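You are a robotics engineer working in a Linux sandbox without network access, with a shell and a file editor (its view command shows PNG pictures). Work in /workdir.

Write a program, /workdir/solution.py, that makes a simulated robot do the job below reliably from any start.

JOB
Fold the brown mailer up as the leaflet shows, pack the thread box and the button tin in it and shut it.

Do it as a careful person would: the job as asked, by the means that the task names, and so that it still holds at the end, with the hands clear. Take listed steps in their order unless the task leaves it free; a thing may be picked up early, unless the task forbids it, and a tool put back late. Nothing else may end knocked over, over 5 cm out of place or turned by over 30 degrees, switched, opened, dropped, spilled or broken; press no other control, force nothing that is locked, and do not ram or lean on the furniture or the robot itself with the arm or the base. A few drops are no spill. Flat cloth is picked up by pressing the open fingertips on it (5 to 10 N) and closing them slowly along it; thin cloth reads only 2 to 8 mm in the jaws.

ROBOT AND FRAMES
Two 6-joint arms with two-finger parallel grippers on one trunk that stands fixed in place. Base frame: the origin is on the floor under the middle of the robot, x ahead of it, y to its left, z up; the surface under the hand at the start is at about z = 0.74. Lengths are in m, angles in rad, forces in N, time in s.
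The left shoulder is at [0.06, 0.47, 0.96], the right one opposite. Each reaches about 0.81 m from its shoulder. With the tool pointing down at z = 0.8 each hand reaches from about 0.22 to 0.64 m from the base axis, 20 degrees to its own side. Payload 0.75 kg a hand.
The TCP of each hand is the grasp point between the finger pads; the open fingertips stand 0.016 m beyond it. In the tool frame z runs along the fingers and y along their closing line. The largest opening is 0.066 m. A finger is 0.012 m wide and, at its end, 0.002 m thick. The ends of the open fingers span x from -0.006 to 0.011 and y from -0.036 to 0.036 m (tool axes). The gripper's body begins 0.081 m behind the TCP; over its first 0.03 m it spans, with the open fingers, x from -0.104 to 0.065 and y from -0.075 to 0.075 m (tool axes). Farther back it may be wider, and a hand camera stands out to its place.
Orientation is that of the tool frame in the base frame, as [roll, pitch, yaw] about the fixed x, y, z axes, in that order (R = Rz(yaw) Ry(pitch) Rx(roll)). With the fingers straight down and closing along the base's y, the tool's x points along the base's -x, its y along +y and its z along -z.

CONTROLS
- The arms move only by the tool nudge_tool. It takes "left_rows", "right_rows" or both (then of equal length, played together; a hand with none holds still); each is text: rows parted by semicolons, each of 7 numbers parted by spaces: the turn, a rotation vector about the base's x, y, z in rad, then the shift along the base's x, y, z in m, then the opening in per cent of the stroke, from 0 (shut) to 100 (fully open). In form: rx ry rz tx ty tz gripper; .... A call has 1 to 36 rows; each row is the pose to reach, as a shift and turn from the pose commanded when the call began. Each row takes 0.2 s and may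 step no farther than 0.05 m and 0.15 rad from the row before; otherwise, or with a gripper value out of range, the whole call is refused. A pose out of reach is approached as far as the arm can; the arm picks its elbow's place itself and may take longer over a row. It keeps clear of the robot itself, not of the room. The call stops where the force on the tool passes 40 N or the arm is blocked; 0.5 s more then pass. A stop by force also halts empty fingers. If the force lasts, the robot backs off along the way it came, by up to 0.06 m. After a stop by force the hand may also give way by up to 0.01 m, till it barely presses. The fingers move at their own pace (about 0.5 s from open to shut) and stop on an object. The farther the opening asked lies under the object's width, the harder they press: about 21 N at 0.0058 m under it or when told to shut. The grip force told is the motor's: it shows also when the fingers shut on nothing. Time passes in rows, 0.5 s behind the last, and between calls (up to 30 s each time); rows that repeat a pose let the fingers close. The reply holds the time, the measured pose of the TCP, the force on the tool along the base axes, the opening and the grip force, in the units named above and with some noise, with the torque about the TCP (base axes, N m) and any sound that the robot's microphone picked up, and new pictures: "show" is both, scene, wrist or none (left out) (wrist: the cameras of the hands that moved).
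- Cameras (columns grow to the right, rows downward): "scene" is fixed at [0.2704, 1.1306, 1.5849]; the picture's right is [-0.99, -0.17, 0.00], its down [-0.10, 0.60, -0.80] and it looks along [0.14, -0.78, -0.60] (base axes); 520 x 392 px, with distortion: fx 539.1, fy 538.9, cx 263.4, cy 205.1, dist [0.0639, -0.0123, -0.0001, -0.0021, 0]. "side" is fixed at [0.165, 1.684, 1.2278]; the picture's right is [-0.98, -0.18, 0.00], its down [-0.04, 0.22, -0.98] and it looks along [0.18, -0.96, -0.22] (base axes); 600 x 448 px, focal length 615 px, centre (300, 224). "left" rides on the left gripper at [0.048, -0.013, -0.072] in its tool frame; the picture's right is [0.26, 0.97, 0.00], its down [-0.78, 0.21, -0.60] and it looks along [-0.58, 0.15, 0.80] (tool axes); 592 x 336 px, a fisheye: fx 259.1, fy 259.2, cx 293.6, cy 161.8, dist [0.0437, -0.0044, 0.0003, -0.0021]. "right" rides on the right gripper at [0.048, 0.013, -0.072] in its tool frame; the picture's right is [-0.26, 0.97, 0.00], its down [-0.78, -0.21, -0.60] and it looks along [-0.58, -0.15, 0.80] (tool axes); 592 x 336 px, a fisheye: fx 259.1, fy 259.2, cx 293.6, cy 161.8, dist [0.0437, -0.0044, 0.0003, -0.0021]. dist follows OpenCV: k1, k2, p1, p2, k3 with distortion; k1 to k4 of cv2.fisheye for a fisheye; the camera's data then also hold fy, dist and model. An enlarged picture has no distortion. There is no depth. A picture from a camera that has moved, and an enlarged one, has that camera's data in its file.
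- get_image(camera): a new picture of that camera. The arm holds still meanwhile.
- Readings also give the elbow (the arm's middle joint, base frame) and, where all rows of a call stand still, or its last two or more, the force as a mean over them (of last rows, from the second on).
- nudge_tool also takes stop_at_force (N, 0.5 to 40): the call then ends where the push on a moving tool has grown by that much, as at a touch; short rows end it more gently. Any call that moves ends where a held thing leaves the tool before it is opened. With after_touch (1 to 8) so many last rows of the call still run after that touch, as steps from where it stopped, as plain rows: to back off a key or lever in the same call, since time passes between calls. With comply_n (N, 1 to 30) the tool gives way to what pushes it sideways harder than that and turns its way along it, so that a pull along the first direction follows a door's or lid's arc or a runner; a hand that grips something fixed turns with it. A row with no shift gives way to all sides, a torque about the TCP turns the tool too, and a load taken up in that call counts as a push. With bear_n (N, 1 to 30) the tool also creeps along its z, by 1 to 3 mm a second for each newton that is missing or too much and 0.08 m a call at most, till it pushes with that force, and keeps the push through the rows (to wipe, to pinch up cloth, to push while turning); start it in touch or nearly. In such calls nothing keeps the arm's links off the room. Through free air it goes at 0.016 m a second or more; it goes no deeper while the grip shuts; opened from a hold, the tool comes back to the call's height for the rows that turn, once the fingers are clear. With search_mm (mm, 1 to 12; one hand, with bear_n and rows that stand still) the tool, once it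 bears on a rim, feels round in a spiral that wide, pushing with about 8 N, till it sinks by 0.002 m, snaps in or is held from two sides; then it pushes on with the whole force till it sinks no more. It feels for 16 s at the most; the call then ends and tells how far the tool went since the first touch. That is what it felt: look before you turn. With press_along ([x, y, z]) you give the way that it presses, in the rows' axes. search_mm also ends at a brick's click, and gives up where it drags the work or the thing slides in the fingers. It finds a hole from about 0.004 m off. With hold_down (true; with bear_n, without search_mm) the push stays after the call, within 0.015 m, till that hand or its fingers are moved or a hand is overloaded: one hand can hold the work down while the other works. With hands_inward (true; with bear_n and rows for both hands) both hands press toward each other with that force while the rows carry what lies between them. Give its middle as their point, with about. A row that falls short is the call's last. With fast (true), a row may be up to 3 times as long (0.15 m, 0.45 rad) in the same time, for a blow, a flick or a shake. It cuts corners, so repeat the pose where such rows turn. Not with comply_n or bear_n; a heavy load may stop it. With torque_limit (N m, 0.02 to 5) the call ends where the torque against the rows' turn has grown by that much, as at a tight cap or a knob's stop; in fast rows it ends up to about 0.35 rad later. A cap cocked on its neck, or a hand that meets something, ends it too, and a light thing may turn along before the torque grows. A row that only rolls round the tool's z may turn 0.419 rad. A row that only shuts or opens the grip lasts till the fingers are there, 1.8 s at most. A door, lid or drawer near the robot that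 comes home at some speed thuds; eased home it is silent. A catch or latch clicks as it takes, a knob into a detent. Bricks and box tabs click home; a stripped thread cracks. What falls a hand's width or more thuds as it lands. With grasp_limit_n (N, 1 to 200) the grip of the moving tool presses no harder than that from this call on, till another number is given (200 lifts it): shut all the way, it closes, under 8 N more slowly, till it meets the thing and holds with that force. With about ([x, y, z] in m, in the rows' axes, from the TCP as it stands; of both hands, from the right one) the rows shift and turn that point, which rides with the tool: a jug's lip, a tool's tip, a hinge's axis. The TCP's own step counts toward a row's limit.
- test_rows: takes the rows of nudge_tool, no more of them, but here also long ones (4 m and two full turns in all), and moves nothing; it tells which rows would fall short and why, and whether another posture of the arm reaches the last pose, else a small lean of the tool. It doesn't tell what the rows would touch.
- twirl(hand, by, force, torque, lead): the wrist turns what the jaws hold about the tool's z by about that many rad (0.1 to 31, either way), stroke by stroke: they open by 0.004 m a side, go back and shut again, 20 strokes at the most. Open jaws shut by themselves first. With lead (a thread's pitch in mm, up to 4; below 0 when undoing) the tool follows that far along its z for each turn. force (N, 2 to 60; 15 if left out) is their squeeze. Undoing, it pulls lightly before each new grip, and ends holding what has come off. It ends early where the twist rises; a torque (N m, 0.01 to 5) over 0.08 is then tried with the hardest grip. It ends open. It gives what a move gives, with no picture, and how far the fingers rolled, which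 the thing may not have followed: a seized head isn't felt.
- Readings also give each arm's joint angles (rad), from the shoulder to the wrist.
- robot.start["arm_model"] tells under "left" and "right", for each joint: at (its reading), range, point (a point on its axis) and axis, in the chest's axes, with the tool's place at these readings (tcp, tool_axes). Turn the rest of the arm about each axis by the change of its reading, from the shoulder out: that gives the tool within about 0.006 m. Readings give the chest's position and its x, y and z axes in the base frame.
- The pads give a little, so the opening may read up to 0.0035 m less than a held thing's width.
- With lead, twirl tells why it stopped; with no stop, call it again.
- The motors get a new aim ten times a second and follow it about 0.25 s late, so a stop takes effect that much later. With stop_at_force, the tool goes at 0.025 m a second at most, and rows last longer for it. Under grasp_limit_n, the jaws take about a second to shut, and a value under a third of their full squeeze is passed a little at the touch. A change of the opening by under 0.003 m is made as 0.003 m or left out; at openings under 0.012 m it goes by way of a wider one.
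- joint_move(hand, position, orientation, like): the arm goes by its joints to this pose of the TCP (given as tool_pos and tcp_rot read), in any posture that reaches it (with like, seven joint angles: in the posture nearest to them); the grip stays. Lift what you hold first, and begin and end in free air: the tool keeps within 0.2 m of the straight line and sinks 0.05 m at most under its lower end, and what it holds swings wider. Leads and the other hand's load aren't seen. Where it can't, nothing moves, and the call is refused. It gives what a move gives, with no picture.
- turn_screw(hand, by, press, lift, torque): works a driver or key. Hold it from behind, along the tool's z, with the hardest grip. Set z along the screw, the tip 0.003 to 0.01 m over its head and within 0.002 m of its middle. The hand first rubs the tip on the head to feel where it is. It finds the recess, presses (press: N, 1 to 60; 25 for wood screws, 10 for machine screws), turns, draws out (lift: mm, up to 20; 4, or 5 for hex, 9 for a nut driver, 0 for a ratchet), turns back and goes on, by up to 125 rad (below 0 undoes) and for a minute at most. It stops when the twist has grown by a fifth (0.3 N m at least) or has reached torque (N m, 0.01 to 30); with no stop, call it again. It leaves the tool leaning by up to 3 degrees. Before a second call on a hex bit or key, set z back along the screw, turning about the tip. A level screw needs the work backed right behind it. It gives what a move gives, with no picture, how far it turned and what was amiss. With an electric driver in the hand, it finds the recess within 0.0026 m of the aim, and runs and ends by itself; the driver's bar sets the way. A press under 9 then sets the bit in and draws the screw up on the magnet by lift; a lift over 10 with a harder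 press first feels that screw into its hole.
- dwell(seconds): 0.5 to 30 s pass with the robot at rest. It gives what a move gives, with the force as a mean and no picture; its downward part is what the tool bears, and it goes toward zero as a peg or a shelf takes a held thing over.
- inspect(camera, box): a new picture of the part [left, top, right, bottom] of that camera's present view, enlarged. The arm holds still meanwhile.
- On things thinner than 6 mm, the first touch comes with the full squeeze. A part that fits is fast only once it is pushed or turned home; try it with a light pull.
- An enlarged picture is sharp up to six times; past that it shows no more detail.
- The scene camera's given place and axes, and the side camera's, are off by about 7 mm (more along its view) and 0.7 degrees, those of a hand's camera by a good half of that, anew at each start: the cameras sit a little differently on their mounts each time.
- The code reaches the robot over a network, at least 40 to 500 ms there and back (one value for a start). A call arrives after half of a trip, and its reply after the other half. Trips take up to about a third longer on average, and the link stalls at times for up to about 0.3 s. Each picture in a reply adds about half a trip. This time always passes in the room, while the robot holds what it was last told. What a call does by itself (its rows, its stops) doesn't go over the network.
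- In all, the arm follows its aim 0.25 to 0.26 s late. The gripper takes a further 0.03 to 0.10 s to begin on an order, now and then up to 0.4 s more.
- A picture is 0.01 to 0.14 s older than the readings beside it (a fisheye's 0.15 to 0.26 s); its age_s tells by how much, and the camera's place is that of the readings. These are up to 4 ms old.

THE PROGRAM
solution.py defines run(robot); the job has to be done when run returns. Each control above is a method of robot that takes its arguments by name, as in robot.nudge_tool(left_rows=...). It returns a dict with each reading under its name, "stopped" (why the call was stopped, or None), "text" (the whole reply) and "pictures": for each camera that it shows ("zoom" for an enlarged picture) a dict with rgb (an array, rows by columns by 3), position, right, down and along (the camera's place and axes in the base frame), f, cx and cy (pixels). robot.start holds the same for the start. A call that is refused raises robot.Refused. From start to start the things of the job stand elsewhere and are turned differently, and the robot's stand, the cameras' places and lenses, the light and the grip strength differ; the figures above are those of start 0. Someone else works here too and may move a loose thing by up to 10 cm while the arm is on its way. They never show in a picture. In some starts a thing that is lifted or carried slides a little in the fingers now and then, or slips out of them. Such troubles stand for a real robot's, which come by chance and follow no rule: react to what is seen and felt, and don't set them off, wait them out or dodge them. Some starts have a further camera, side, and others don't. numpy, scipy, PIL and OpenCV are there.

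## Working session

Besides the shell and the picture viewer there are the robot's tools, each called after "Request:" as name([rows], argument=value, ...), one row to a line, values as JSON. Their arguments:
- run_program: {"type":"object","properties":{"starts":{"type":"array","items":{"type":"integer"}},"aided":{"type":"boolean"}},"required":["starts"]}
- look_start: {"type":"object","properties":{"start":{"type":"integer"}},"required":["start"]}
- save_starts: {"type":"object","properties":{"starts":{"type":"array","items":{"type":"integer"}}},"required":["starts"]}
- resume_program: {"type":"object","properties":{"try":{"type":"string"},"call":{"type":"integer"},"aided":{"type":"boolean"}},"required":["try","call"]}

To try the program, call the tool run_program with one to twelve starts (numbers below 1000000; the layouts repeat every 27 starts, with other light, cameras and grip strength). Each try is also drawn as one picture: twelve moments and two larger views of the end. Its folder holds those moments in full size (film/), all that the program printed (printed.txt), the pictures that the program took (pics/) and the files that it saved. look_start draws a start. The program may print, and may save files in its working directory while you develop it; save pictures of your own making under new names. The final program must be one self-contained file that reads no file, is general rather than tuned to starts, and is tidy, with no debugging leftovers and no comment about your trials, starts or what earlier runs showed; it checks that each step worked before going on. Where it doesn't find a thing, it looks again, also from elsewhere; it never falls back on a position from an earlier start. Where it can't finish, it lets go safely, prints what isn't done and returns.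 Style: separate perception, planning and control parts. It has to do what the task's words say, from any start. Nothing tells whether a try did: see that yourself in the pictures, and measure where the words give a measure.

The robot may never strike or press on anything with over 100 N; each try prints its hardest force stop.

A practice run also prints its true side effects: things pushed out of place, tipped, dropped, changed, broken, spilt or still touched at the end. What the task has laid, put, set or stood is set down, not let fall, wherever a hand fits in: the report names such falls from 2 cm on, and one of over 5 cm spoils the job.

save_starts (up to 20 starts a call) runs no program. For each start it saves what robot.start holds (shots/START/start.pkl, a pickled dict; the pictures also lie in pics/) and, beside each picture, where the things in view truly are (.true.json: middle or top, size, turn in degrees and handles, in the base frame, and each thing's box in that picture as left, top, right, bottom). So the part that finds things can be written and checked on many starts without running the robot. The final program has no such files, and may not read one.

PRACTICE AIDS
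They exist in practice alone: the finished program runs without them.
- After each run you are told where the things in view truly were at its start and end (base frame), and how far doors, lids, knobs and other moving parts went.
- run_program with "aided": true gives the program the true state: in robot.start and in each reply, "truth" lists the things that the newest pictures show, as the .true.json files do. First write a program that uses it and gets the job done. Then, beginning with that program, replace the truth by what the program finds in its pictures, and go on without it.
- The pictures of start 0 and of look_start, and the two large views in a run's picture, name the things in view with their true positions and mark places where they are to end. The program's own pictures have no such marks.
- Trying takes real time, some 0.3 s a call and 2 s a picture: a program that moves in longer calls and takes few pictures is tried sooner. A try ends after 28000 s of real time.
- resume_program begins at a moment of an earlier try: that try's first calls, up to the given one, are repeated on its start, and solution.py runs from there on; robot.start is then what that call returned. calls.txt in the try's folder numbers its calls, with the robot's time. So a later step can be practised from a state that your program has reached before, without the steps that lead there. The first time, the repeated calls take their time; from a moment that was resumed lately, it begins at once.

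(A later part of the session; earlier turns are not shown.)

```bash
cd /workdir && cat src/e_control.py src/d_planning.py
```

```text
# ---------------------------------------------------------------- control: the arms

FRICTION = np.array([3, 13, 11, 6, 8, 8]) * 1e-3  # how far each joint trails its command, rad
STIFFNESS = np.array([45, 265, 227, 10.4, 37, 10.4])  # N m a radian
MOST_TRIM = np.array([0.08, 0.03, 0.03, 0.2, 0.08, 0.08])  # as much as some 10 N at the fingertips need
ROW_TIME = 0.2


def step_length(a, b):
    """The step between two poses, as a part of the longest that a row may take."""
    return max(np.linalg.norm((b - a)[:3, 3]) / 0.048, np.linalg.norm(rotvec(b[:3, :3] @ a[:3, :3].T)) / 0.145)


def short_steps(commands, steps):
    """The steps (for each hand a pose and a grip), with the too long ones split."""
    out = []
    for step in steps:
        parts = int(max(step_length(commands[hand], step[hand][0]) for hand in step)) + 1
        out += [{hand: (between(commands[hand], goal, (i + 1) / parts), grip) for hand, (goal, grip) in step.items()}
                for i in range(parts)]
        commands = {hand: goal for hand, (goal, _) in step.items()}
    return out


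class Hand:
    """One arm. Poses given to it are true poses of the point between the fingertips."""

    def __init__(self, side, start):
        self.side = side
        self.kinematics = Kinematics(start, side)
        self.offsets, self.trim, self.heading = np.zeros(6), np.zeros(6), np.zeros(6)
        self.push, self.pushing_finger = np.zeros(3), 0
        self.load = np.zeros((0, 3))  # points of what the hand carries
        self.read(start)
        self.aim, self.grip = self.joints.copy(), 100.0
        self.told_mount = inverse(self.kinematics.forward(self.joints)) @ Picture(start["pictures"][side]).told
        self.mount = self.seen_mount = self.told_mount
        self.mount_weight = np.diag(1 / MOUNT_SPREAD)
        self.command = self.kinematics.forward(self.joints + self.sag(self.joints))

    def read(self, reply):
        self.joints = np.array(reply[f"{self.side}_joint angles"])[Kinematics.JOINTS]
        self.width = reply[f"{self.side}_gripper_width"]
        self.force = np.array(reply[f"{self.side}_ft_force"])

    def tip_at(self, joints):
        return self.kinematics.forward(joints + self.offsets) @ pose(position=TIP)

    def joints_for(self, tip):
        joints = self.kinematics.solve(tip @ pose(position=-TIP))
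        return None if joints is None else joints - self.offsets

    def margin(self, tip):
        return self.kinematics.margin(self.joints_for(tip))

    @property
    def tip(self):
        return self.tip_at(self.joints)

    @property
    def goal(self):
        return self.tip_at(self.aim)

    @property
    def camera(self):
        return self.kinematics.forward(self.joints + self.offsets) @ self.mount

    def parts(self):
        """Points of the convex parts of hand and forearm, as they stand."""
        elbow, _, wrist = self.kinematics.chain(self.joints)[1][2:5]
        forearm = np.linspace(elbow, wrist, 6)[:, None] + 0.04 * np.vstack([np.eye(3), -np.eye(3)])
        return hand_parts(self.tip, self.width) + [forearm.reshape(-1, 3)]

    def sag(self, joints):
        """What to add to the joints' command against their sagging under the arm's weight."""
        upper, fore = np.sin(joints[1] + self.kinematics.crook), np.sin(joints[1] + joints[2])
        return -np.array([0, 0.012 * upper + 0.009 * fore, 0.007 * fore, 0, 0, 0])

    def strain(self, joints):
        """What to add to the joints' command so that the pushing finger exerts its push."""
        lever = self.kinematics.forward(joints)[:3, :3] @ (TIP + [0, self.pushing_finger * self.width / 2, 0])
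        return self.kinematics.jacobian(joints).T @ np.r_[self.push, np.cross(lever, self.push)] / STIFFNESS

    def command_for(self, joints):
        """Take `joints` as the next aim; the pose to command for it, leading each joint by its friction."""
        self.heading = np.clip(self.heading + (joints - self.aim) / (0.03 if self.push.any() else 0.003), -1, 1)
        self.aim = joints
        return self.kinematics.forward(joints + self.sag(joints) + self.strain(joints) + self.trim + FRICTION * self.heading)

    def rows(self, steps):
        """The text of one call's rows, from pairs of a pose to command and a grip."""
        begin, self.command = self.command, steps[-1][0]
        rows = [(*rotvec(c[:3, :3] @ begin[:3, :3].T), *(c - begin)[:3, 3], grip) for c, grip in steps]
        return ";".join(" ".join(f"{x:.6f}" for x in row) for row in rows)

    def halted(self):
        """A stop has made the measured pose the commanded one."""
        self.aim, self.command = self.joints.copy(), self.kinematics.forward(self.joints)
        self.trim, self.push = np.zeros(6), np.zeros(3)

    def correct(self, bearing, gain=0.8):
        """Trim the command by what the hand misses of its aim, except along the direction it bears on."""
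        level = self.joints_for(shifted(self.goal, bearing * (bearing @ (self.tip - self.goal)[:3, 3])))
        miss = (self.aim if level is None else level) - self.joints
        overshot = (miss * self.heading < 0) & (np.abs(miss) > 0.002)
        self.heading = np.where(overshot, -np.sign(self.heading), self.heading)
        self.trim = np.clip(self.trim + gain * miss * np.where(overshot, 0.5, 1), -MOST_TRIM, MOST_TRIM)

    def row_counts(self, tips, speed):
        counts = []
        for a, b in zip([self.goal, *tips], tips):
            turn = np.linalg.norm(rotvec(b[:3, :3] @ a[:3, :3].T))
            way = max(np.linalg.norm((b - a)[:3, 3]), turn * 0.1)
            counts.append(max(1, int(np.ceil(max(way / (speed * ROW_TIME), turn / 0.1) - 0.01))))
        return counts

    def line(self, tips, speed=0.1):
        """Joint angles, row by row, along straight lines through the poses."""
        rows = [self.joints_for(between(a, b, (k + 1) / count))
                for a, b, count in zip([self.goal, *tips], tips, self.row_counts(tips, speed)) for k in range(count)]
        if min(self.kinematics.margin(joints) for joints in rows) < 0:
            raise Failure(f"the {self.side} hand cannot reach {np.round(tips[-1][:3, 3], 3)}")
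        return rows

    def swing(self, postures):
        """Joint angles, row by row, on the joints' direct ways through the postures."""
        rows = []
        for a, b in zip([self.aim] + postures, postures):
            rates = [self.kinematics.jacobian(joints) @ (b - a) for joints in np.linspace(a, b, 5)]
            count = int(max(max(np.linalg.norm(r[:3]) / 0.033, np.linalg.norm(r[3:]) / 0.11) for r in rates)) + 1
            rows += list(np.linspace(a, b, count + 1)[1:])
        return rows


class Arms:
    """Both arms and the cameras."""

    def __init__(self, robot):
        self.robot = robot
        self.hands = {side: Hand(side, robot.start) for side in SIDES}
        self.left, self.right = self.hands["left"], self.hands["right"]
        self.reply, self.clicks = None, 0

    def call(self, control, **arguments):
        """Use one of the robot's moving controls and take in its readings."""
        try:
            self.reply = getattr(self.robot, control)(**arguments)
        except self.robot.Refused as refusal:
            raise Stopped(f"a move was refused: {refusal}") from refusal
        self.clicks += "click" in (self.reply.get("heard") or "")
        for hand in self.hands.values():
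            hand.read(self.reply)

    def anchor(self, hand, command=None):
        """Make the commanded pose known by giving it outright."""
        hand.command = hand.command_for(hand.aim) if command is None else command
        like = np.insert(hand.kinematics.solve(hand.command), 2, 0.0)
        self.call("joint_move", hand=hand.side, position=hand.command[:3, 3].tolist(), like=like.tolist(),
                  orientation=Rotation.from_matrix(hand.command[:3, :3]).as_euler("xyz").tolist())

    def play(self, paths, grips=None, **options):
        """Run rows of joint angles; `paths` maps hands to their rows, `grips` gives a grip for each row."""
        steps = []
        for k in range(max(len(path) for path in paths.values())):
            for hand in paths if grips is not None else ():
                hand.grip = grips[k]
            steps.append({hand: (hand.command_for(path[min(k, len(path) - 1)]), hand.grip) for hand, path in paths.items()})
        while steps:
            steps = short_steps({hand: hand.command for hand in steps[0]}, steps)
            rows = {f"{hand.side}_rows": hand.rows([step[hand] for step in steps[:36]]) for hand in steps[0]}
            self.call("nudge_tool", **rows, **options)
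            stopped, done = self.reply["stopped"] or "", 36
            if "left the tool" in stopped:
                done = int(stopped.split("row ")[1].split()[0])
                steps = self.take_up(steps, done)
            elif stopped or "out of reach" in self.reply["text"]:
                for hand in self.hands.values():
                    hand.halted()
                    self.anchor(hand)
                raise Stopped(stopped or "a hand could not follow its way")
            else:
                steps = steps[done:]

    def take_up(self, steps, done):
        """Card that slides between the fingers stops a call and resets both hands' commands: restore
        them, and give the steps that remain."""
        idle = {hand: (hand.command, hand.grip) for hand in self.hands.values() if hand not in steps[0]}
        for hand in idle:
            self.anchor(hand, hand.kinematics.forward(hand.joints))
        for hand, (command, _) in steps[done - 1].items():
            self.anchor(hand, command)
        return [{**step, **idle} for step in steps[done:] or steps[-1:]]

    def move(self, hand, *tips, speed=0.1, widths=None, **options):
        """Go along straight lines through the poses, with the fingers `widths` apart at them."""
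        grips = None
        if widths is not None:
            ends = np.cumsum([0, *hand.row_counts(tips, speed)])
            grips = np.interp(np.arange(ends[-1]) + 1, ends, [hand.grip, *(100 * np.array(widths) / OPENING)]).clip(0, 100)
        self.play({hand: hand.line(tips, speed)}, grips, **options)

    def other(self, hand):
        return self.right if hand is self.left else self.left

    def travel(self, hand, tip, mailer):
        """Go to a pose through free air."""
        hand.trim, hand.push = np.zeros(6), np.zeros(3)
        self.play({hand: hand.swing(plan_travel(hand, tip, mailer, self.other(hand)))})

    def set_grip(self, hand, width, **options):
        hand.grip = float(np.clip(100 * width / OPENING, 0, 100))
        self.play({hand: [hand.aim] * 3}, **options)

    def settle(self, hand, bearing=np.zeros(3)):
        """Trim the command until the hand is where it is aimed, except along the direction it bears on."""
        for _ in range(2):
            miss = (hand.tip - hand.goal)[:3, 3]
            if np.linalg.norm(miss - bearing * (bearing @ miss)) < 2 * MM:
                break
            hand.correct(bearing)
            self.play({hand: [hand.aim]})

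    def press(self, hand, force, finger=0, aside=0):
        """Bear down where the hand stands with about that force, and push with the vector `aside`."""
        hand.push, hand.pushing_finger = aside - UP * force, finger
        hand.heading = np.clip(hand.strain(hand.aim) / FRICTION, -1, 1)
        self.play({hand: [hand.aim] * 2})

    def wait(self, seconds):
        self.call("dwell", seconds=seconds)

    def look(self, hand):
        picture = Picture(self.robot.get_image(camera=hand.side)["pictures"][hand.side], hand.camera)
        picture.hide(hand.parts()[:2] + self.other(hand).parts())
        return picture

    def look_over_scene(self):
        picture = Picture(self.robot.get_image(camera="scene")["pictures"]["scene"])
        picture.hide(self.left.parts() + self.right.parts())
        return picture


# ---------------------------------------------------------------- planning

def survey_poses(hand, mailer):
    """Poses that show the blank to a hand's camera from differing postures."""
    spot = apply(mailer, [0.03, 0.03 * SIDES[hand.side], 0])
    way = spot - hand.kinematics.shoulder
    facing = rot(UP * np.arctan2(way[1], way[0]))
    poses = []
    for back, aside, spin, distance in [(10, 0, 0, 0.14), (35, -20, 60, 0.12), (0, 15, 100, 0.11),
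                                        (35, 0, 0, 0.09), (30, 25, -50, 0.12), (5, -20, -100, 0.11)]:
        for more in range(0, 60, 5):
            rotation = facing @ attitude((-back - more, aside), spin)
            tip = pose(rotation, spot - rotation[:, 2] * (distance + more * MM))
            if hand.margin(tip) > 0.1 and tip[2, 3] > TABLE_Z + 0.06:
                poses.append(tip)
                break
    return poses


def drawn_back(tip, distance):
    return shifted(tip, -distance * tip[:3, 2])


def ease(hand, way):
    """How safely a hand can follow straight lines through the poses; below 0 it cannot."""
    tips = [between(a, b, part) for a, b in zip(way, way[1:]) for part in (0, 0.25, 0.5, 0.75)] + [way[-1]]
    rows = [hand.joints_for(tip) for tip in tips]
    margin = min(hand.kinematics.margin(joints) for joints in rows)
    if margin < 0 or np.abs(np.diff(rows + rows[-1:], axis=0)).max() > 0.7:
        return -1.0
    return min(margin, 10 * min(platform_distance(hand_points(tip, OPENING)) for tip in tips) - 0.01)


def easiest(options, rate, enough=0.15):
    """The first option that rates well enough, else the best."""
    best = (0.0, None)
    for option in options:
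        rating = rate(option)
        if rating >= enough:
            return option
        best = max(best, (rating, option), key=lambda pair: pair[0])
    if best[1] is None:
        raise Failure("a place is out of the hand's reach")
    return best[1]


def arm_solid(hand, joints):
    """Points of a hand and its forearm, and their radii."""
    tip, axes = hand.tip_at(joints), hand.kinematics.chain(joints)[1]
    points = np.vstack([hand_points(tip, hand.grip * OPENING / 100), apply(tip, hand.load)])
    forearm = np.linspace(axes[2], axes[4], 10)
    return np.vstack([points, forearm]), np.r_[np.zeros(len(points)), np.full(len(forearm), 0.04)]


def clearance(hand, joints, mailer, other):
    """The least distance of an arm from the mailer, the other arm, the platform and low things on the table."""
    (points, radii), (others, other_radii) = arm_solid(hand, joints), arm_solid(other, other.aim)
    gaps, nearest = cKDTree(others).query(points)
    return min((mailer.distance(points) - radii).min(), (gaps - radii - other_radii[nearest]).min(),
               platform_distance(points), points[:, 2].min() - TABLE_Z - 0.02)


def rest_pose(hand):
    side = SIDES[hand.side]
    return pose(attitude(spin=-30 * side), (0.34, 0.33 * side, 0.98))


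def watch_poses(hand, mailer):
    """Poses beside the mailer from which the hand's camera sees all of it, the best first."""
    side, (x, y) = SIDES[hand.side], mailer.frame[:2, 3]
    poses = [pose(attitude((15, 45 * side), -15 * side), (x + 0.01, y + 0.125 * side, TABLE_Z + 0.21)),
             pose(attitude((0, 15 * side), -50 * side), (np.clip(x - 0.05, 0.28, 0.34), y + 0.2 * side, TABLE_Z + 0.225)),
             rest_pose(hand)]
    return ([tip for tip in poses if hand.margin(tip) > 0.08] + poses[-1:] * 2)[:3]


def look_down_pose(hand, spot):
    """A pose that shows a spot on the table to the hand's camera, clear of its fingers."""
    way = np.append(unit((hand.kinematics.shoulder - spot)[:2]), 0)
    rotations = [attitude(lean * way[:2], spin) for lean in (15, 30, 45) for spin in (180, 90 * SIDES[hand.side])]
    spots = [spot + way * max(0, np.linalg.norm((hand.kinematics.shoulder - spot)[:2]) - reach) for reach in (1, 0.6)]
    return easiest([drawn_back(pose(rotation, spot), 0.19) for spot in spots for rotation in rotations], hand.margin)


def front_grasp(hand, mailer, angle):
    """The pose in which a hand straddles the front wall, when this stands at that angle."""
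    side = SIDES[hand.side]
    return mailer.tool((-51.5 - 48 / np.tan(np.radians(angle)), 28 * side, 42), (0, 38 if side > 0 else -45), -90 * side)


def front_ease(hand, mailer, target):
    grasp = front_grasp(hand, mailer, mailer.angles["front"])
    return ease(hand, [drawn_back(grasp, 0.045), grasp, front_grasp(hand, Mailer(target), 90)])


def way_down(mailer, hold):
    """Poses that bring the fingertips down on the flat card at a spot, with a lean and a spin."""
    over = mailer.tool((*hold[0], 12), *hold[1:])
    return [shifted(drawn_back(over, 0.04), 0.03 * UP), over, shifted(over, -9 * MM * UP)]


def drag_hold(hand, mailer, target):
    holds = [((25, v), (0, lean), -90) for lean in (0, 15, 30) for v in (0, 35)]
    return easiest(holds, lambda hold: min(ease(hand, way_down(m, hold)) for m in (mailer, Mailer(target))))


def grasps_of(good):
    """Grasps across a good, first those that lean as the hand must lean in the mailer."""
    return [good.frame @ pose(rot(UP * np.radians(turn)) @ attitude((-lean, 0), 180), 7 * MM * UP)
            for lean in (17, 9, 0) for turn in range(0, 360, 30 if good.round else 180)]


def grasp_ease(hand, mailer, grasp):
    """How safely a hand can come down to a grasp, past the mailer."""
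    way = [shifted(grasp, rise * UP) for rise in (0.08, 0.04, 0)]
    return min(ease(hand, way), 15 * (min(mailer.distance(hand_points(tip, OPENING)).min() for tip in way) - 0.01))


def choose_grasp(hand, good, mailer):
    return easiest(grasps_of(good), partial(grasp_ease, hand, mailer), 0.25)


def corner_spots(lid, tuck, radius=30):
    """Spots in mm on the outer faces of tuck flap and lid, near their crease, when they stand at those angles."""
    frames = panel_frames({"back": 90, "lid": lid, "tuck": tuck})
    return [apply(frames[name], np.array([210.2 + r, 15, -1.5]) * MM) / MM for name, r in (("tuck", radius), ("lid", -radius))]


def on_lid(mailer, lid, lean, width=66):
    """A pose with the rear finger on the lid, and the opening in mm."""
    return mailer.tool(corner_spots(lid, 90)[1], (-lean, 0), -90, width / 2), width


def work_places(table_edge, z):
    """Where the mailer is to lie for prising up its front wall, for the work on its flat sides and for
    the rest: clear of the platform, the table's edge and the tray, and within both hands' reach."""
    far, near = max(0.355, table_edge + 0.14), max(0.355, table_edge + 0.07)
    return [flat_pose(x, y, 0, z) for x, y in ((far, 0.215), (near, 0.215), (near, 0.095 - (near - 0.355) / 2))]


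def lies_at(mailer, place, distance, degrees):
    offset = inverse(place) @ mailer.frame
    return np.linalg.norm(offset[:2, 3]) < distance and abs(rotvec(offset[:3, :3])[2]) < np.radians(degrees)


def behind_back_wall(angle, radius, v, gap):
    """A point in mm behind the back wall or the lid, when these stand at that angle."""
    sine, cosine = np.sin(np.radians(angle)), np.cos(np.radians(angle))
    return 51.5 + radius * cosine + gap * sine, v, radius * sine - gap * cosine


def plan_travel(hand, tip, mailer, other):
    """Postures through which a hand gets to a pose, by the joints' direct ways, without touching anything."""
    side, here = SIDES[hand.side], hand.goal
    aside = [shifted(end, shift) for shift in ([0, 0, 0.06], [0, 0.08 * side, 0.06], [0, 0.15 * side, 0.12]) for end in (here, tip)]
    pairs = list(zip(aside[::2], aside[1::2]))
    routes = [()] + [(via,) for via in aside] + pairs + [(rest_pose(hand),)] + [(a, rest_pose(hand), b) for a, b in pairs]
    routes = [[hand.joints_for(stop) for stop in (*route, tip)] for route in routes]
    routes = [route for route in routes if min(map(hand.kinematics.margin, route)) > 0]

    def room(route):
        return min(clearance(hand, joints, mailer, other)
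                   for a, b in zip([hand.aim] + route, route) for joints in np.linspace(a, b, int(np.abs(b - a).max() / 0.1) + 3))

    if not routes:
        raise Failure(f"the {hand.side} hand cannot reach {np.round(tip[:3, 3], 2)}")
    at_ends = min(clearance(hand, joints, mailer, other) for joints in (hand.aim, routes[0][-1]))
    return easiest(routes, lambda route: 1 + room(route), 1 + min(0.015, at_ends - 2 * MM))


EAR_ATTITUDES = {"left back ear": ((-18, 47), -180), "right back ear": ((-12, -47), 0),
                 "left front ear": ((15, 45), -180), "right front ear": ((12, -47), 210)}

SEARCH_SPOTS = np.array([(x, y, TABLE_Z) for x, y in ((0.4, -0.2), (0.33, -0.07), (0.5, -0.1), (0.5, -0.33), (0.3, -0.35), (0.36, 0.1))])
```

```bash
cd /workdir && cat src/c_perception.py
```

```text
# ---------------------------------------------------------------- perception

class Picture:
    """A camera picture with its lens; `frame` is the best known pose of the camera."""

    def __init__(self, data, frame=None):
        self.rgb = cv2.GaussianBlur(np.asarray(data["rgb"], np.float32), (0, 0), 0.6)
        self.told = pose(np.array([data["right"], data["down"], data["along"]], float).T, data["position"])
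        self.told[:3, :3] = Rotation.from_matrix(self.told[:3, :3]).as_matrix()
        self.frame = self.told if frame is None else frame
        self.focal = np.array([data["f"], data.get("fy", data["f"])])
        self.centre = np.array([data["cx"], data["cy"]])
        self.model, self.dist = data.get("model"), data.get("dist")
        self.bright = self.rgb.max(2)
        self.shade = np.log(self.rgb.mean(2) + 20)
        self.warmth = self.rgb[..., 0] - self.rgb[..., 2]
        overexposed = np.clip((self.rgb[..., :2].min(2) - 232) / 18, 0, 1)  # where card looks pale yellow
        self.tint = np.log((self.rgb[..., 0] + 5) / (self.rgb[..., 2] + 5)) * (1 + 1.5 * overexposed)
        self.tint -= np.percentile(self.tint[self.bright >= min(70, self.bright.mean())], 15)  # 0 on the bluish table, 0.2 on white, 0.55 on card
        self.card = np.clip((self.tint - 0.33) / 0.1, -1, 1)
        self.hidden = np.zeros(self.card.shape, np.uint8)

    def hide(self, parts):
        """Disregard the dark pixels on and around these convex parts of the robot."""
        near = np.zeros_like(self.hidden)
        for part in parts:
            pixels = self.project(part[(part - self.frame[:3, 3]) @ self.frame[:3, 2] > 0])
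            if len(pixels):
                cv2.fillConvexPoly(near, cv2.convexHull(pixels.astype(np.int32)), 1)
        around = cv2.dilate(near, np.ones((25, 25))) & (self.card < 0.9)
        self.hidden |= cv2.dilate((near | around) & (self.bright < 105), np.ones((7, 7)))
        self.card *= 1 - self.hidden

    def lens(self, points):
        """Pixels of points given in the camera's axes."""
        d = self.dist
        if self.model == "fisheye":
            radius = np.maximum(np.linalg.norm(points[..., :2], axis=-1), 1e-9)
            angle = np.minimum(np.arctan2(radius, points[..., 2]), 1.5)
            a2 = angle ** 2
            xy = points[..., :2] * (angle * (1 + a2 * (d[0] + a2 * (d[1] + a2 * (d[2] + a2 * d[3])))) / radius)[..., None]
        else:
            xy = np.clip(points[..., :2] / np.maximum(points[..., 2:], 1e-3), -1.5, 1.5)
            if d is not None:
                x, y, r2 = xy[..., 0], xy[..., 1], (xy ** 2).sum(-1)
                k = 1 + r2 * (d[0] + r2 * (d[1] + r2 * d[4]))
                xy = np.stack([x * k + 2 * d[2] * x * y + d[3] * (r2 + 2 * x * x),
                               y * k + d[2] * (r2 + 2 * y * y) + 2 * d[3] * x * y], -1)
        return xy * self.focal + self.centre

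    def project(self, points):
        return self.lens(apply(inverse(self.frame), points))

    def shows(self, pixels, border=3):
        height, width = self.bright.shape
        within = (pixels > border).all(-1) & (pixels < np.array([width, height]) - 1 - border).all(-1)
        if self.model == "fisheye":
            within &= np.linalg.norm(pixels - self.centre, axis=-1) < 0.485 * width
        return within


def sample(image, pixels):
    return map_coordinates(image, [pixels[..., 1], pixels[..., 0]], order=1, mode="nearest")


def image_normals(picture, view, points, tangents):
    """Pixels of points on an edge, seen through `view`, and the edge's normals there."""
    pixels = picture.lens(apply(view, points))
    along = unit(picture.lens(apply(view, points + 0.5 * MM * tangents)) - pixels)
    return pixels, np.stack([-along[:, 1], along[:, 0]], 1)


def peak_of(scores, steps):
    """Place and height of each row's highest score."""
    rows, k = np.arange(len(scores)), scores.argmax(1).clip(1, scores.shape[1] - 2)
    before, top, after = scores[rows, k - 1], scores[rows, k], scores[rows, k + 1]
    part = np.clip(0.5 * (before - after) / np.minimum(before - 2 * top + after, -1e-6), -1, 1)
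    return steps[k] + part * (steps[1] - steps[0]), top * (before > 0) * (after > 0)


MOUNT_SPREAD = np.array([0.005] * 3 + [0.004] * 3)


def find_mount(picture, mount):
    """The hand camera's place on the tool, from the open fingers in its picture.
    Returns the place and a square root of its information, or None."""
    points, tangents = finger_border()
    view = inverse(mount)
    pixels, normals = image_normals(picture, view, points, tangents)
    dark = np.minimum(picture.bright, 140)
    shifts = np.stack(np.meshgrid(*[np.arange(-36.0, 37)] * 2), -1).reshape(-1, 1, 2)
    target = pixels.copy()
    for finger in np.split(np.arange(len(points)), 2):
        at, out = pixels[finger] + shifts, 3 * normals[finger]
        target[finger] += shifts[(sample(dark, at + out) - sample(dark, at - out)).sum(1).argmax()]

    def seen(x):
        return picture.lens(apply(inverse(mount @ twist(x)), points))

    fit = least_squares(lambda x: np.r_[(seen(x) - target).ravel() / 4, x / MOUNT_SPREAD],
                        np.zeros(6), x_scale=MOUNT_SPREAD)
    for reach in (6, 3, 2):
        pixels, normals = image_normals(picture, inverse(mount @ twist(fit.x)), points, tangents)
        steps = np.arange(-reach, reach + 0.1, 0.25)
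        line = pixels[:, None] + steps[:, None] * normals[:, None]
        offset, height = peak_of(sample(picture.bright, line + normals[:, None])
                                 - sample(picture.bright, line - normals[:, None]), steps)
        good, target = height > 25, pixels + offset[:, None] * normals
        fit = least_squares(lambda x: np.r_[((seen(x) - target) * normals).sum(1)[good] / 1.2, x / MOUNT_SPREAD],
                            fit.x, x_scale=MOUNT_SPREAD, loss="soft_l1")
    if good.sum() < 55 or np.median(np.abs(fit.fun[:-6])) > 0.6:
        return None
    return mount @ twist(fit.x), np.linalg.cholesky(fit.jac.T @ fit.jac).T


BORDER, BORDER_NORMALS = blank_border()


def card_evidence(picture, points):
    pixels = picture.project(points)
    return sample(picture.card, pixels) * (sample(picture.bright, pixels) > 70) * picture.shows(pixels)


def search_blank(pictures, centre, reach, yaws):
    """Best place of the flat blank on the table near `centre`."""
    cell, half = 3 * MM, 0.29
    steps = np.arange(-reach - half, reach + half, cell)
    grid = np.stack([*np.meshgrid(centre[0] + steps, centre[1] + steps, indexing="ij"),
                     np.full((len(steps),) * 2, TABLE_Z + CARD)], -1)
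    evidence = np.mean([card_evidence(p, grid) for p in pictures], axis=0).astype(np.float32)
    size, best = int(2 * half / cell), (-1.0, None)
    for yaw in yaws:
        pattern = np.zeros((size, size), np.float32)
        for depth in (-14, -7, 7, 14):
            spots = (BORDER - depth * MM * BORDER_NORMALS) @ rot(UP * yaw).T
            np.add.at(pattern, tuple(np.round((spots[:, :2] + half) / cell).astype(int).T), np.sign(depth))
        scores = cv2.matchTemplate(evidence, pattern, cv2.TM_CCORR) / (4 * len(BORDER))
        i, j = np.unravel_index(scores.argmax(), scores.shape)
        if scores[i, j] > best[0]:
            best = scores[i, j], flat_pose(*grid[i, j, :2] + half, yaw, TABLE_Z + CARD / 2)
    return best[1]


def fit_blank(picture, mailer):
    """The camera's pose in the mailer's frame, from the flat blank's border.
    Returns the pose and its covariance (as a twist in the camera's axes), or None."""
    camera = inverse(mailer) @ picture.frame
    tangents = np.cross(BORDER_NORMALS, UP)
    for reach in (14, 9, 5, 3, 2):
        pixels, normals = image_normals(picture, inverse(camera), BORDER, tangents)
        outward = picture.lens(apply(inverse(camera), BORDER + MM * BORDER_NORMALS)) - pixels
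        normals *= np.sign((outward * normals).sum(1))[:, None]
        offset, good = find_edges(picture, pixels, normals, reach)
        good &= picture.shows(pixels)
        if good.sum() < 50:
            return None
        target = pixels + offset[:, None] * normals

        def misses(x):
            seen = picture.lens(apply(inverse(camera @ twist(x)), BORDER[good]))
            return ((seen - target[good]) * normals[good]).sum(1)

        fit = least_squares(misses, np.zeros(6), loss="cauchy", f_scale=max(0.5, reach / 6), x_scale=[0.1] * 3 + [0.02] * 3)
        camera = camera @ twist(fit.x)
    if np.median(np.abs(fit.fun)) > 0.6:
        return None
    return camera, np.linalg.inv(fit.jac.T @ fit.jac + 1e-3 * np.eye(6))


def calibrate(views, blank):
    """Fit the arms' joint offsets, the cameras' mounts and the place of the blank to each hand's views,
    which are tuples of joint angles, the camera's pose and its covariance. Returns the place."""
    slack = np.diag(np.square([0.003] * 3 + [0.0008] * 3))
    weights = {hand: [np.linalg.cholesky(np.linalg.inv(view[2] + slack)).T for view in views[hand]] for hand in views}

    def place(x):
        return blank @ flat_pose(*x[24:])

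    def misses(x):
        out = [x[24:] / [0.2, 0.2, 0.2, 0.003]]
        for hand, arm in zip(views, x[:24].reshape(2, 12)):
            out += [arm[:6] / [0.012, 0.012, 0.012, 0.04, 0.04, 0.04], hand.mount_weight @ arm[6:]]
            for (joints, camera, _), weight in zip(views[hand], weights[hand]):
                miss = inverse(place(x) @ camera) @ hand.kinematics.forward(joints + arm[:6]) @ hand.seen_mount @ twist(arm[6:])
                out.append(weight @ np.r_[rotvec(miss[:3, :3]), miss[:3, 3]])
        return np.concatenate(out)

    fit = least_squares(misses, np.zeros(28), loss="soft_l1", f_scale=2.0, x_scale=0.01)
    for hand, arm in zip(views, fit.x[:24].reshape(2, 12)):
        hand.offsets, hand.mount = arm[:6], hand.seen_mount @ twist(arm[6:])
    return place(fit.x)


def blank_has_moved(before, after, mailer):
    """Whether two pictures of one fixed camera show the blank's border in different places."""
    points = apply(mailer.frame, np.vstack([BORDER + depth * MM * BORDER_NORMALS for depth in range(-30, 31, 3)]))
    return np.mean(card_evidence(before, points) * card_evidence(after, points) < -0.5) > 0.015


GOOD_FIT, LEAST_FIT = 0.72, 0.55  # the share of a silhouette that the pictures should and must bear out
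FACES = RIM + np.array([-0.5, 0.5])[:, None, None] * CARD * UP  # the panels' rims on both faces of the card


def silhouette(picture, mailer):
    """The pixels of the panels' rims on both faces, and the mask of what the mailer covers."""
    pixels = picture.project(mailer.points(FACES, RIM_PANEL))
    mask = np.zeros(picture.card.shape, np.uint8)
    for face in np.round(16 * pixels).astype(np.int32):
        for ring in np.split(face, np.flatnonzero(np.diff(RIM_PANEL)) + 1):
            cv2.fillPoly(mask, [ring], 1, shift=4)
    return pixels, mask


def overlap(pictures, mailer):
    """How many more pixels of card than of table the mailer would cover."""
    return sum(cv2.mean(picture.card, mask)[0] * cv2.countNonZero(mask)
               for picture in pictures for mask in silhouette(picture, mailer)[1:])


def match_overlap(pictures, mailer, changed, reach):
    """A coarse fit of the mailer's place, within `reach` mm, and of the changed creases."""
    axes = np.eye(3 + len(CREASES))
    creases = axes[[3 + CREASES.index(name) for name in changed]]

    def best(changes):
        return max(changes, key=lambda change: overlap(pictures, mailer.varied(change)) - 2 * np.abs(change).sum())

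    shifts = np.arange(-(reach // 35), reach // 35 + 1) * 35
    change = best([x * axes[0] + y * axes[1] for x in shifts for y in shifts])
    for step in (16, 8, 4, 2):
        for name, axis in zip(changed, creases) if step > 4 else ():
            others = change * (1 - axis)
            change = best([others] + [others + (angle - mailer.angles[name]) * axis for angle in range(0, 111, 10)])
        for _ in range(2):
            for axis in (axes[0], axes[1], axes[2] / 2, *creases):
                change = best([change, change - step * axis, change + step * axis])
    return mailer.varied(change)


def outer_edges(picture, mailer):
    """Where the mailer's silhouette is expected: points of the flat blank, their panels, pixels and outward normals."""
    pixels, mask = silhouette(picture, mailer)
    along = picture.project(mailer.points(FACES + 0.5 * MM * np.cross(RIM_NORMALS, UP), RIM_PANEL)) - pixels
    normals = unit(along[0, :, ::-1] * [-1, 1] + 1e-9)
    normals *= np.where(sample(mask, pixels.mean(0) + 4 * normals) < sample(mask, pixels.mean(0) - 4 * normals), 1, -1)[:, None]
    outer = (pixels * normals).sum(-1).argmax(0), np.arange(len(RIM))
    pixels = pixels[outer]
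    free = picture.shows(pixels, 6) & (sample(picture.hidden, pixels) == 0) & (np.linalg.norm(along[0], axis=1) > 0.15)
    free &= np.all([sample(mask, pixels + gap * normals) == 0 for gap in (2, 4)], axis=0) & (sample(mask, pixels - 2 * normals) > 0)
    return FACES[outer][free], RIM_PANEL[free], pixels[free], normals[free]


def find_edges(picture, pixels, normals, reach):
    """How far along each normal card gives way to what lies behind it, and whether it does."""
    steps = np.arange(-reach, reach + 0.1, 0.5)
    line, n = pixels[:, None] + steps[:, None] * normals[:, None], normals[:, None]
    inside, outside = sample(picture.tint, line - 2.5 * n), sample(picture.tint, line + 2.5 * n)
    plausible = (inside > 0.33) & (outside < np.minimum(inside - 0.15, 0.35)) & (sample(picture.hidden, line) == 0)
    offset, height = peak_of((sample(picture.warmth, line - n) - sample(picture.warmth, line + n)) * plausible, steps)
    return offset, height > 7


def match_edges(pictures, mailer, changed):
    """A fine fit of the mailer to the card's edges in the pictures; each camera may be a little off its pose.
    Returns the mailer and the share of its silhouette that the pictures bear out."""
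    creases = [20 if name in changed else 3 if abs(mailer.angles[name]) > 2 else 0.5 for name in CREASES]
    spread = np.r_[30, 30, 10, creases, np.tile([0.002] * 3 + [0.0006] * 3, len(pictures))]
    size, cameras = 3 + len(CREASES), [picture.frame for picture in pictures]

    def posed(x):
        for picture, camera, slack in zip(pictures, cameras, (x * spread)[size:].reshape(-1, 6)):
            picture.frame = camera @ twist(slack)
        return mailer.varied((x * spread)[:size])

    def misses(x):
        now = posed(x)
        return np.concatenate([((picture.project(now.points(flat, panels)) - target) * normals).sum(1) / 1.2
                               for picture, (flat, panels, target, normals) in zip(pictures, matches)])

    x = np.zeros(len(spread))
    for reach in (10, 7, 4, 3, 2):
        now, matches, shown = posed(x), [], 0
        for picture in pictures:
            flat, panels, pixels, normals = outer_edges(picture, now)
            offset, found = find_edges(picture, pixels, normals, reach)
            matches.append((flat[found], panels[found], (pixels + offset[:, None] * normals)[found], normals[found]))
            shown += len(found)
        miss = misses(x)
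        slopes = np.array([misses(x + 0.001 * axis) - miss for axis in np.eye(len(x))]).T / 0.001
        step = np.zeros(len(x))
        for _ in range(6):
            weighted = slopes.T / (1 + ((miss + slopes @ step) / max(0.7, reach / 4)) ** 2)
            step = -np.linalg.solve(weighted @ slopes + np.eye(len(x)), weighted @ miss + x)
        x += step
    borne_out = (np.abs(misses(x)) < 1.2).sum() / max(shown, 60)
    return posed(x * (np.arange(len(x)) < size)), borne_out


def flap_support(pictures, mailer, name, angle):
    """With a flap at that angle, how many more points of its rim are borne out by an edge in the pictures than not."""
    mailer = Mailer(mailer.frame, {**mailer.angles, name: angle})
    rim = RIM_CUT & (RIM_PANEL == list(PANELS).index(name))
    points, ahead = (mailer.points(RIM[rim] + step * np.cross(RIM_NORMALS[rim], UP), RIM_PANEL[rim]) for step in (0, MM))
    support = 0.0
    for picture in pictures:
        pixels, normals = image_normals(picture, inverse(picture.frame), points, (ahead - points) / MM)
        seen = picture.shows(pixels, 5) & (sample(picture.hidden, pixels) == 0) & ~mailer.covers(points, picture.frame[:3, 3])
        line = pixels[seen, None] + np.arange(-3, 4)[:, None] * normals[seen, None]
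        contrast = np.ptp(sample(picture.shade, line), axis=1) * (sample(picture.card, line).max(1) > 0)
        support += np.clip((contrast - 0.11) / 0.05, -1, 1).sum()
    return support


def check_flap(pictures, mailer, name):
    """A flap's angle from its own edges, which also show inside the silhouette, and how sure that is."""
    support = partial(flap_support, pictures, mailer, name)
    angle = max(range(-30, 121, 3), key=support)
    if support(angle) < support(mailer.angles[name]) + 8:
        angle = mailer.angles[name]
    return angle, LEAST_FIT + max(support(angle), 1) / 70


def check_lid(pictures, mailer):
    """The angle of a lid that is nearly shut, from the card that shows beyond the walls."""
    return max(range(60, 91, 2), key=lambda angle: overlap(pictures, Mailer(mailer.frame, {**mailer.angles, "lid": angle})) + 5 * angle)


def track(pictures, mailer, changed):
    """The mailer as the pictures show it, sought ever farther from what is expected, and how well they bear it out."""
    best = match_edges(pictures, mailer, changed)
    for reach, creases in ((0, changed), (140, changed), (0, CREASES)):
        best = max(best, match_edges(pictures, match_overlap(pictures, mailer, creases, reach), creases), key=lambda fit: fit[1])
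        if best[1] > GOOD_FIT:
            break
    mailer, fit = best
    if mailer.angles["lid"] > 60:
        mailer.angles["lid"] = check_lid(pictures, mailer)
        return mailer, fit
    for name in set(changed) & set(FLAPS):
        mailer.angles[name], sure = check_flap(pictures, mailer, name)
        fit = min(fit, sure)
    return mailer, fit


TABLE_SPOTS = np.array([(x, y, TABLE_Z + 0.003) for x in np.arange(0.12, 0.68, 0.01) for y in np.arange(-0.55, 0.45, 0.01)])


def colour_patches(picture, colour):
    """For each red or blue patch, pixels along its convex border where the robot does not hide it."""
    red, green, blue = np.log(picture.rgb + 10).transpose(2, 0, 1)
    strength = {"red": (red - green - 0.8 * abs(green - blue)) / 4, "blue": blue - green - 0.5 * abs(green - red)}[colour]
    strength = cv2.GaussianBlur(strength - np.median(strength[picture.card < 0]), (0, 0), 0.8) * (picture.hidden == 0)
    for least in (0.06, 0.12):  # glare makes a lid pale
        mask = cv2.morphologyEx((strength > least).astype(np.uint8), cv2.MORPH_CLOSE, np.ones((3, 3)))
        for contour in cv2.findContours(mask, cv2.RETR_EXTERNAL, cv2.CHAIN_APPROX_SIMPLE)[0]:
            hull = cv2.convexHull(contour)[:, 0]
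            if cv2.contourArea(hull) > 150:
                drawn = cv2.polylines(np.zeros_like(mask), [hull], True, 1)
                border = np.argwhere(drawn > cv2.dilate(picture.hidden, np.ones((3, 3))))[::3, ::-1].astype(float)
                yield hull.mean(0), border[picture.shows(border)]


def locate(picture, good, table_edge):
    """Where a good lies flat on the table, and the share of its outline that is seen there."""
    def outline(place):
        return cv2.convexHull(picture.project(apply(flat_pose(*place, TABLE_SPOTS[0, 2]), good.rims)).astype(np.float32))

    def misses(place, border):
        hull = outline(place)
        return np.array([cv2.pointPolygonTest(hull, tuple(pixel), True) for pixel in border])

    best, pixels = (None, 0.0), picture.project(TABLE_SPOTS)
    for middle, border in colour_patches(picture, good.colour):
        gaps = np.linalg.norm(pixels - middle, axis=1)
        x, y, _ = TABLE_SPOTS[gaps.argmin()]
        if gaps.min() > 15 or len(border) < 10 or x < table_edge:
            continue
        for yaw in np.radians([1] if good.round else [1, 46, 91, 136]):
            place = (x, y, yaw)
            for scale in (5, 1):
                place = least_squares(misses, place, args=(border,), loss="cauchy", f_scale=scale, diff_step=1e-3,
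                                      x_scale=(0.01, 0.01, 0.3), max_nfev=25).x
            share = 3.3 * (np.abs(misses(place, border)) < 2.5).sum() / cv2.arcLength(outline(place), True)
            best = max(best, (flat_pose(*place, TABLE_SPOTS[0, 2]), share), key=lambda fit: fit[1])
    return best
```

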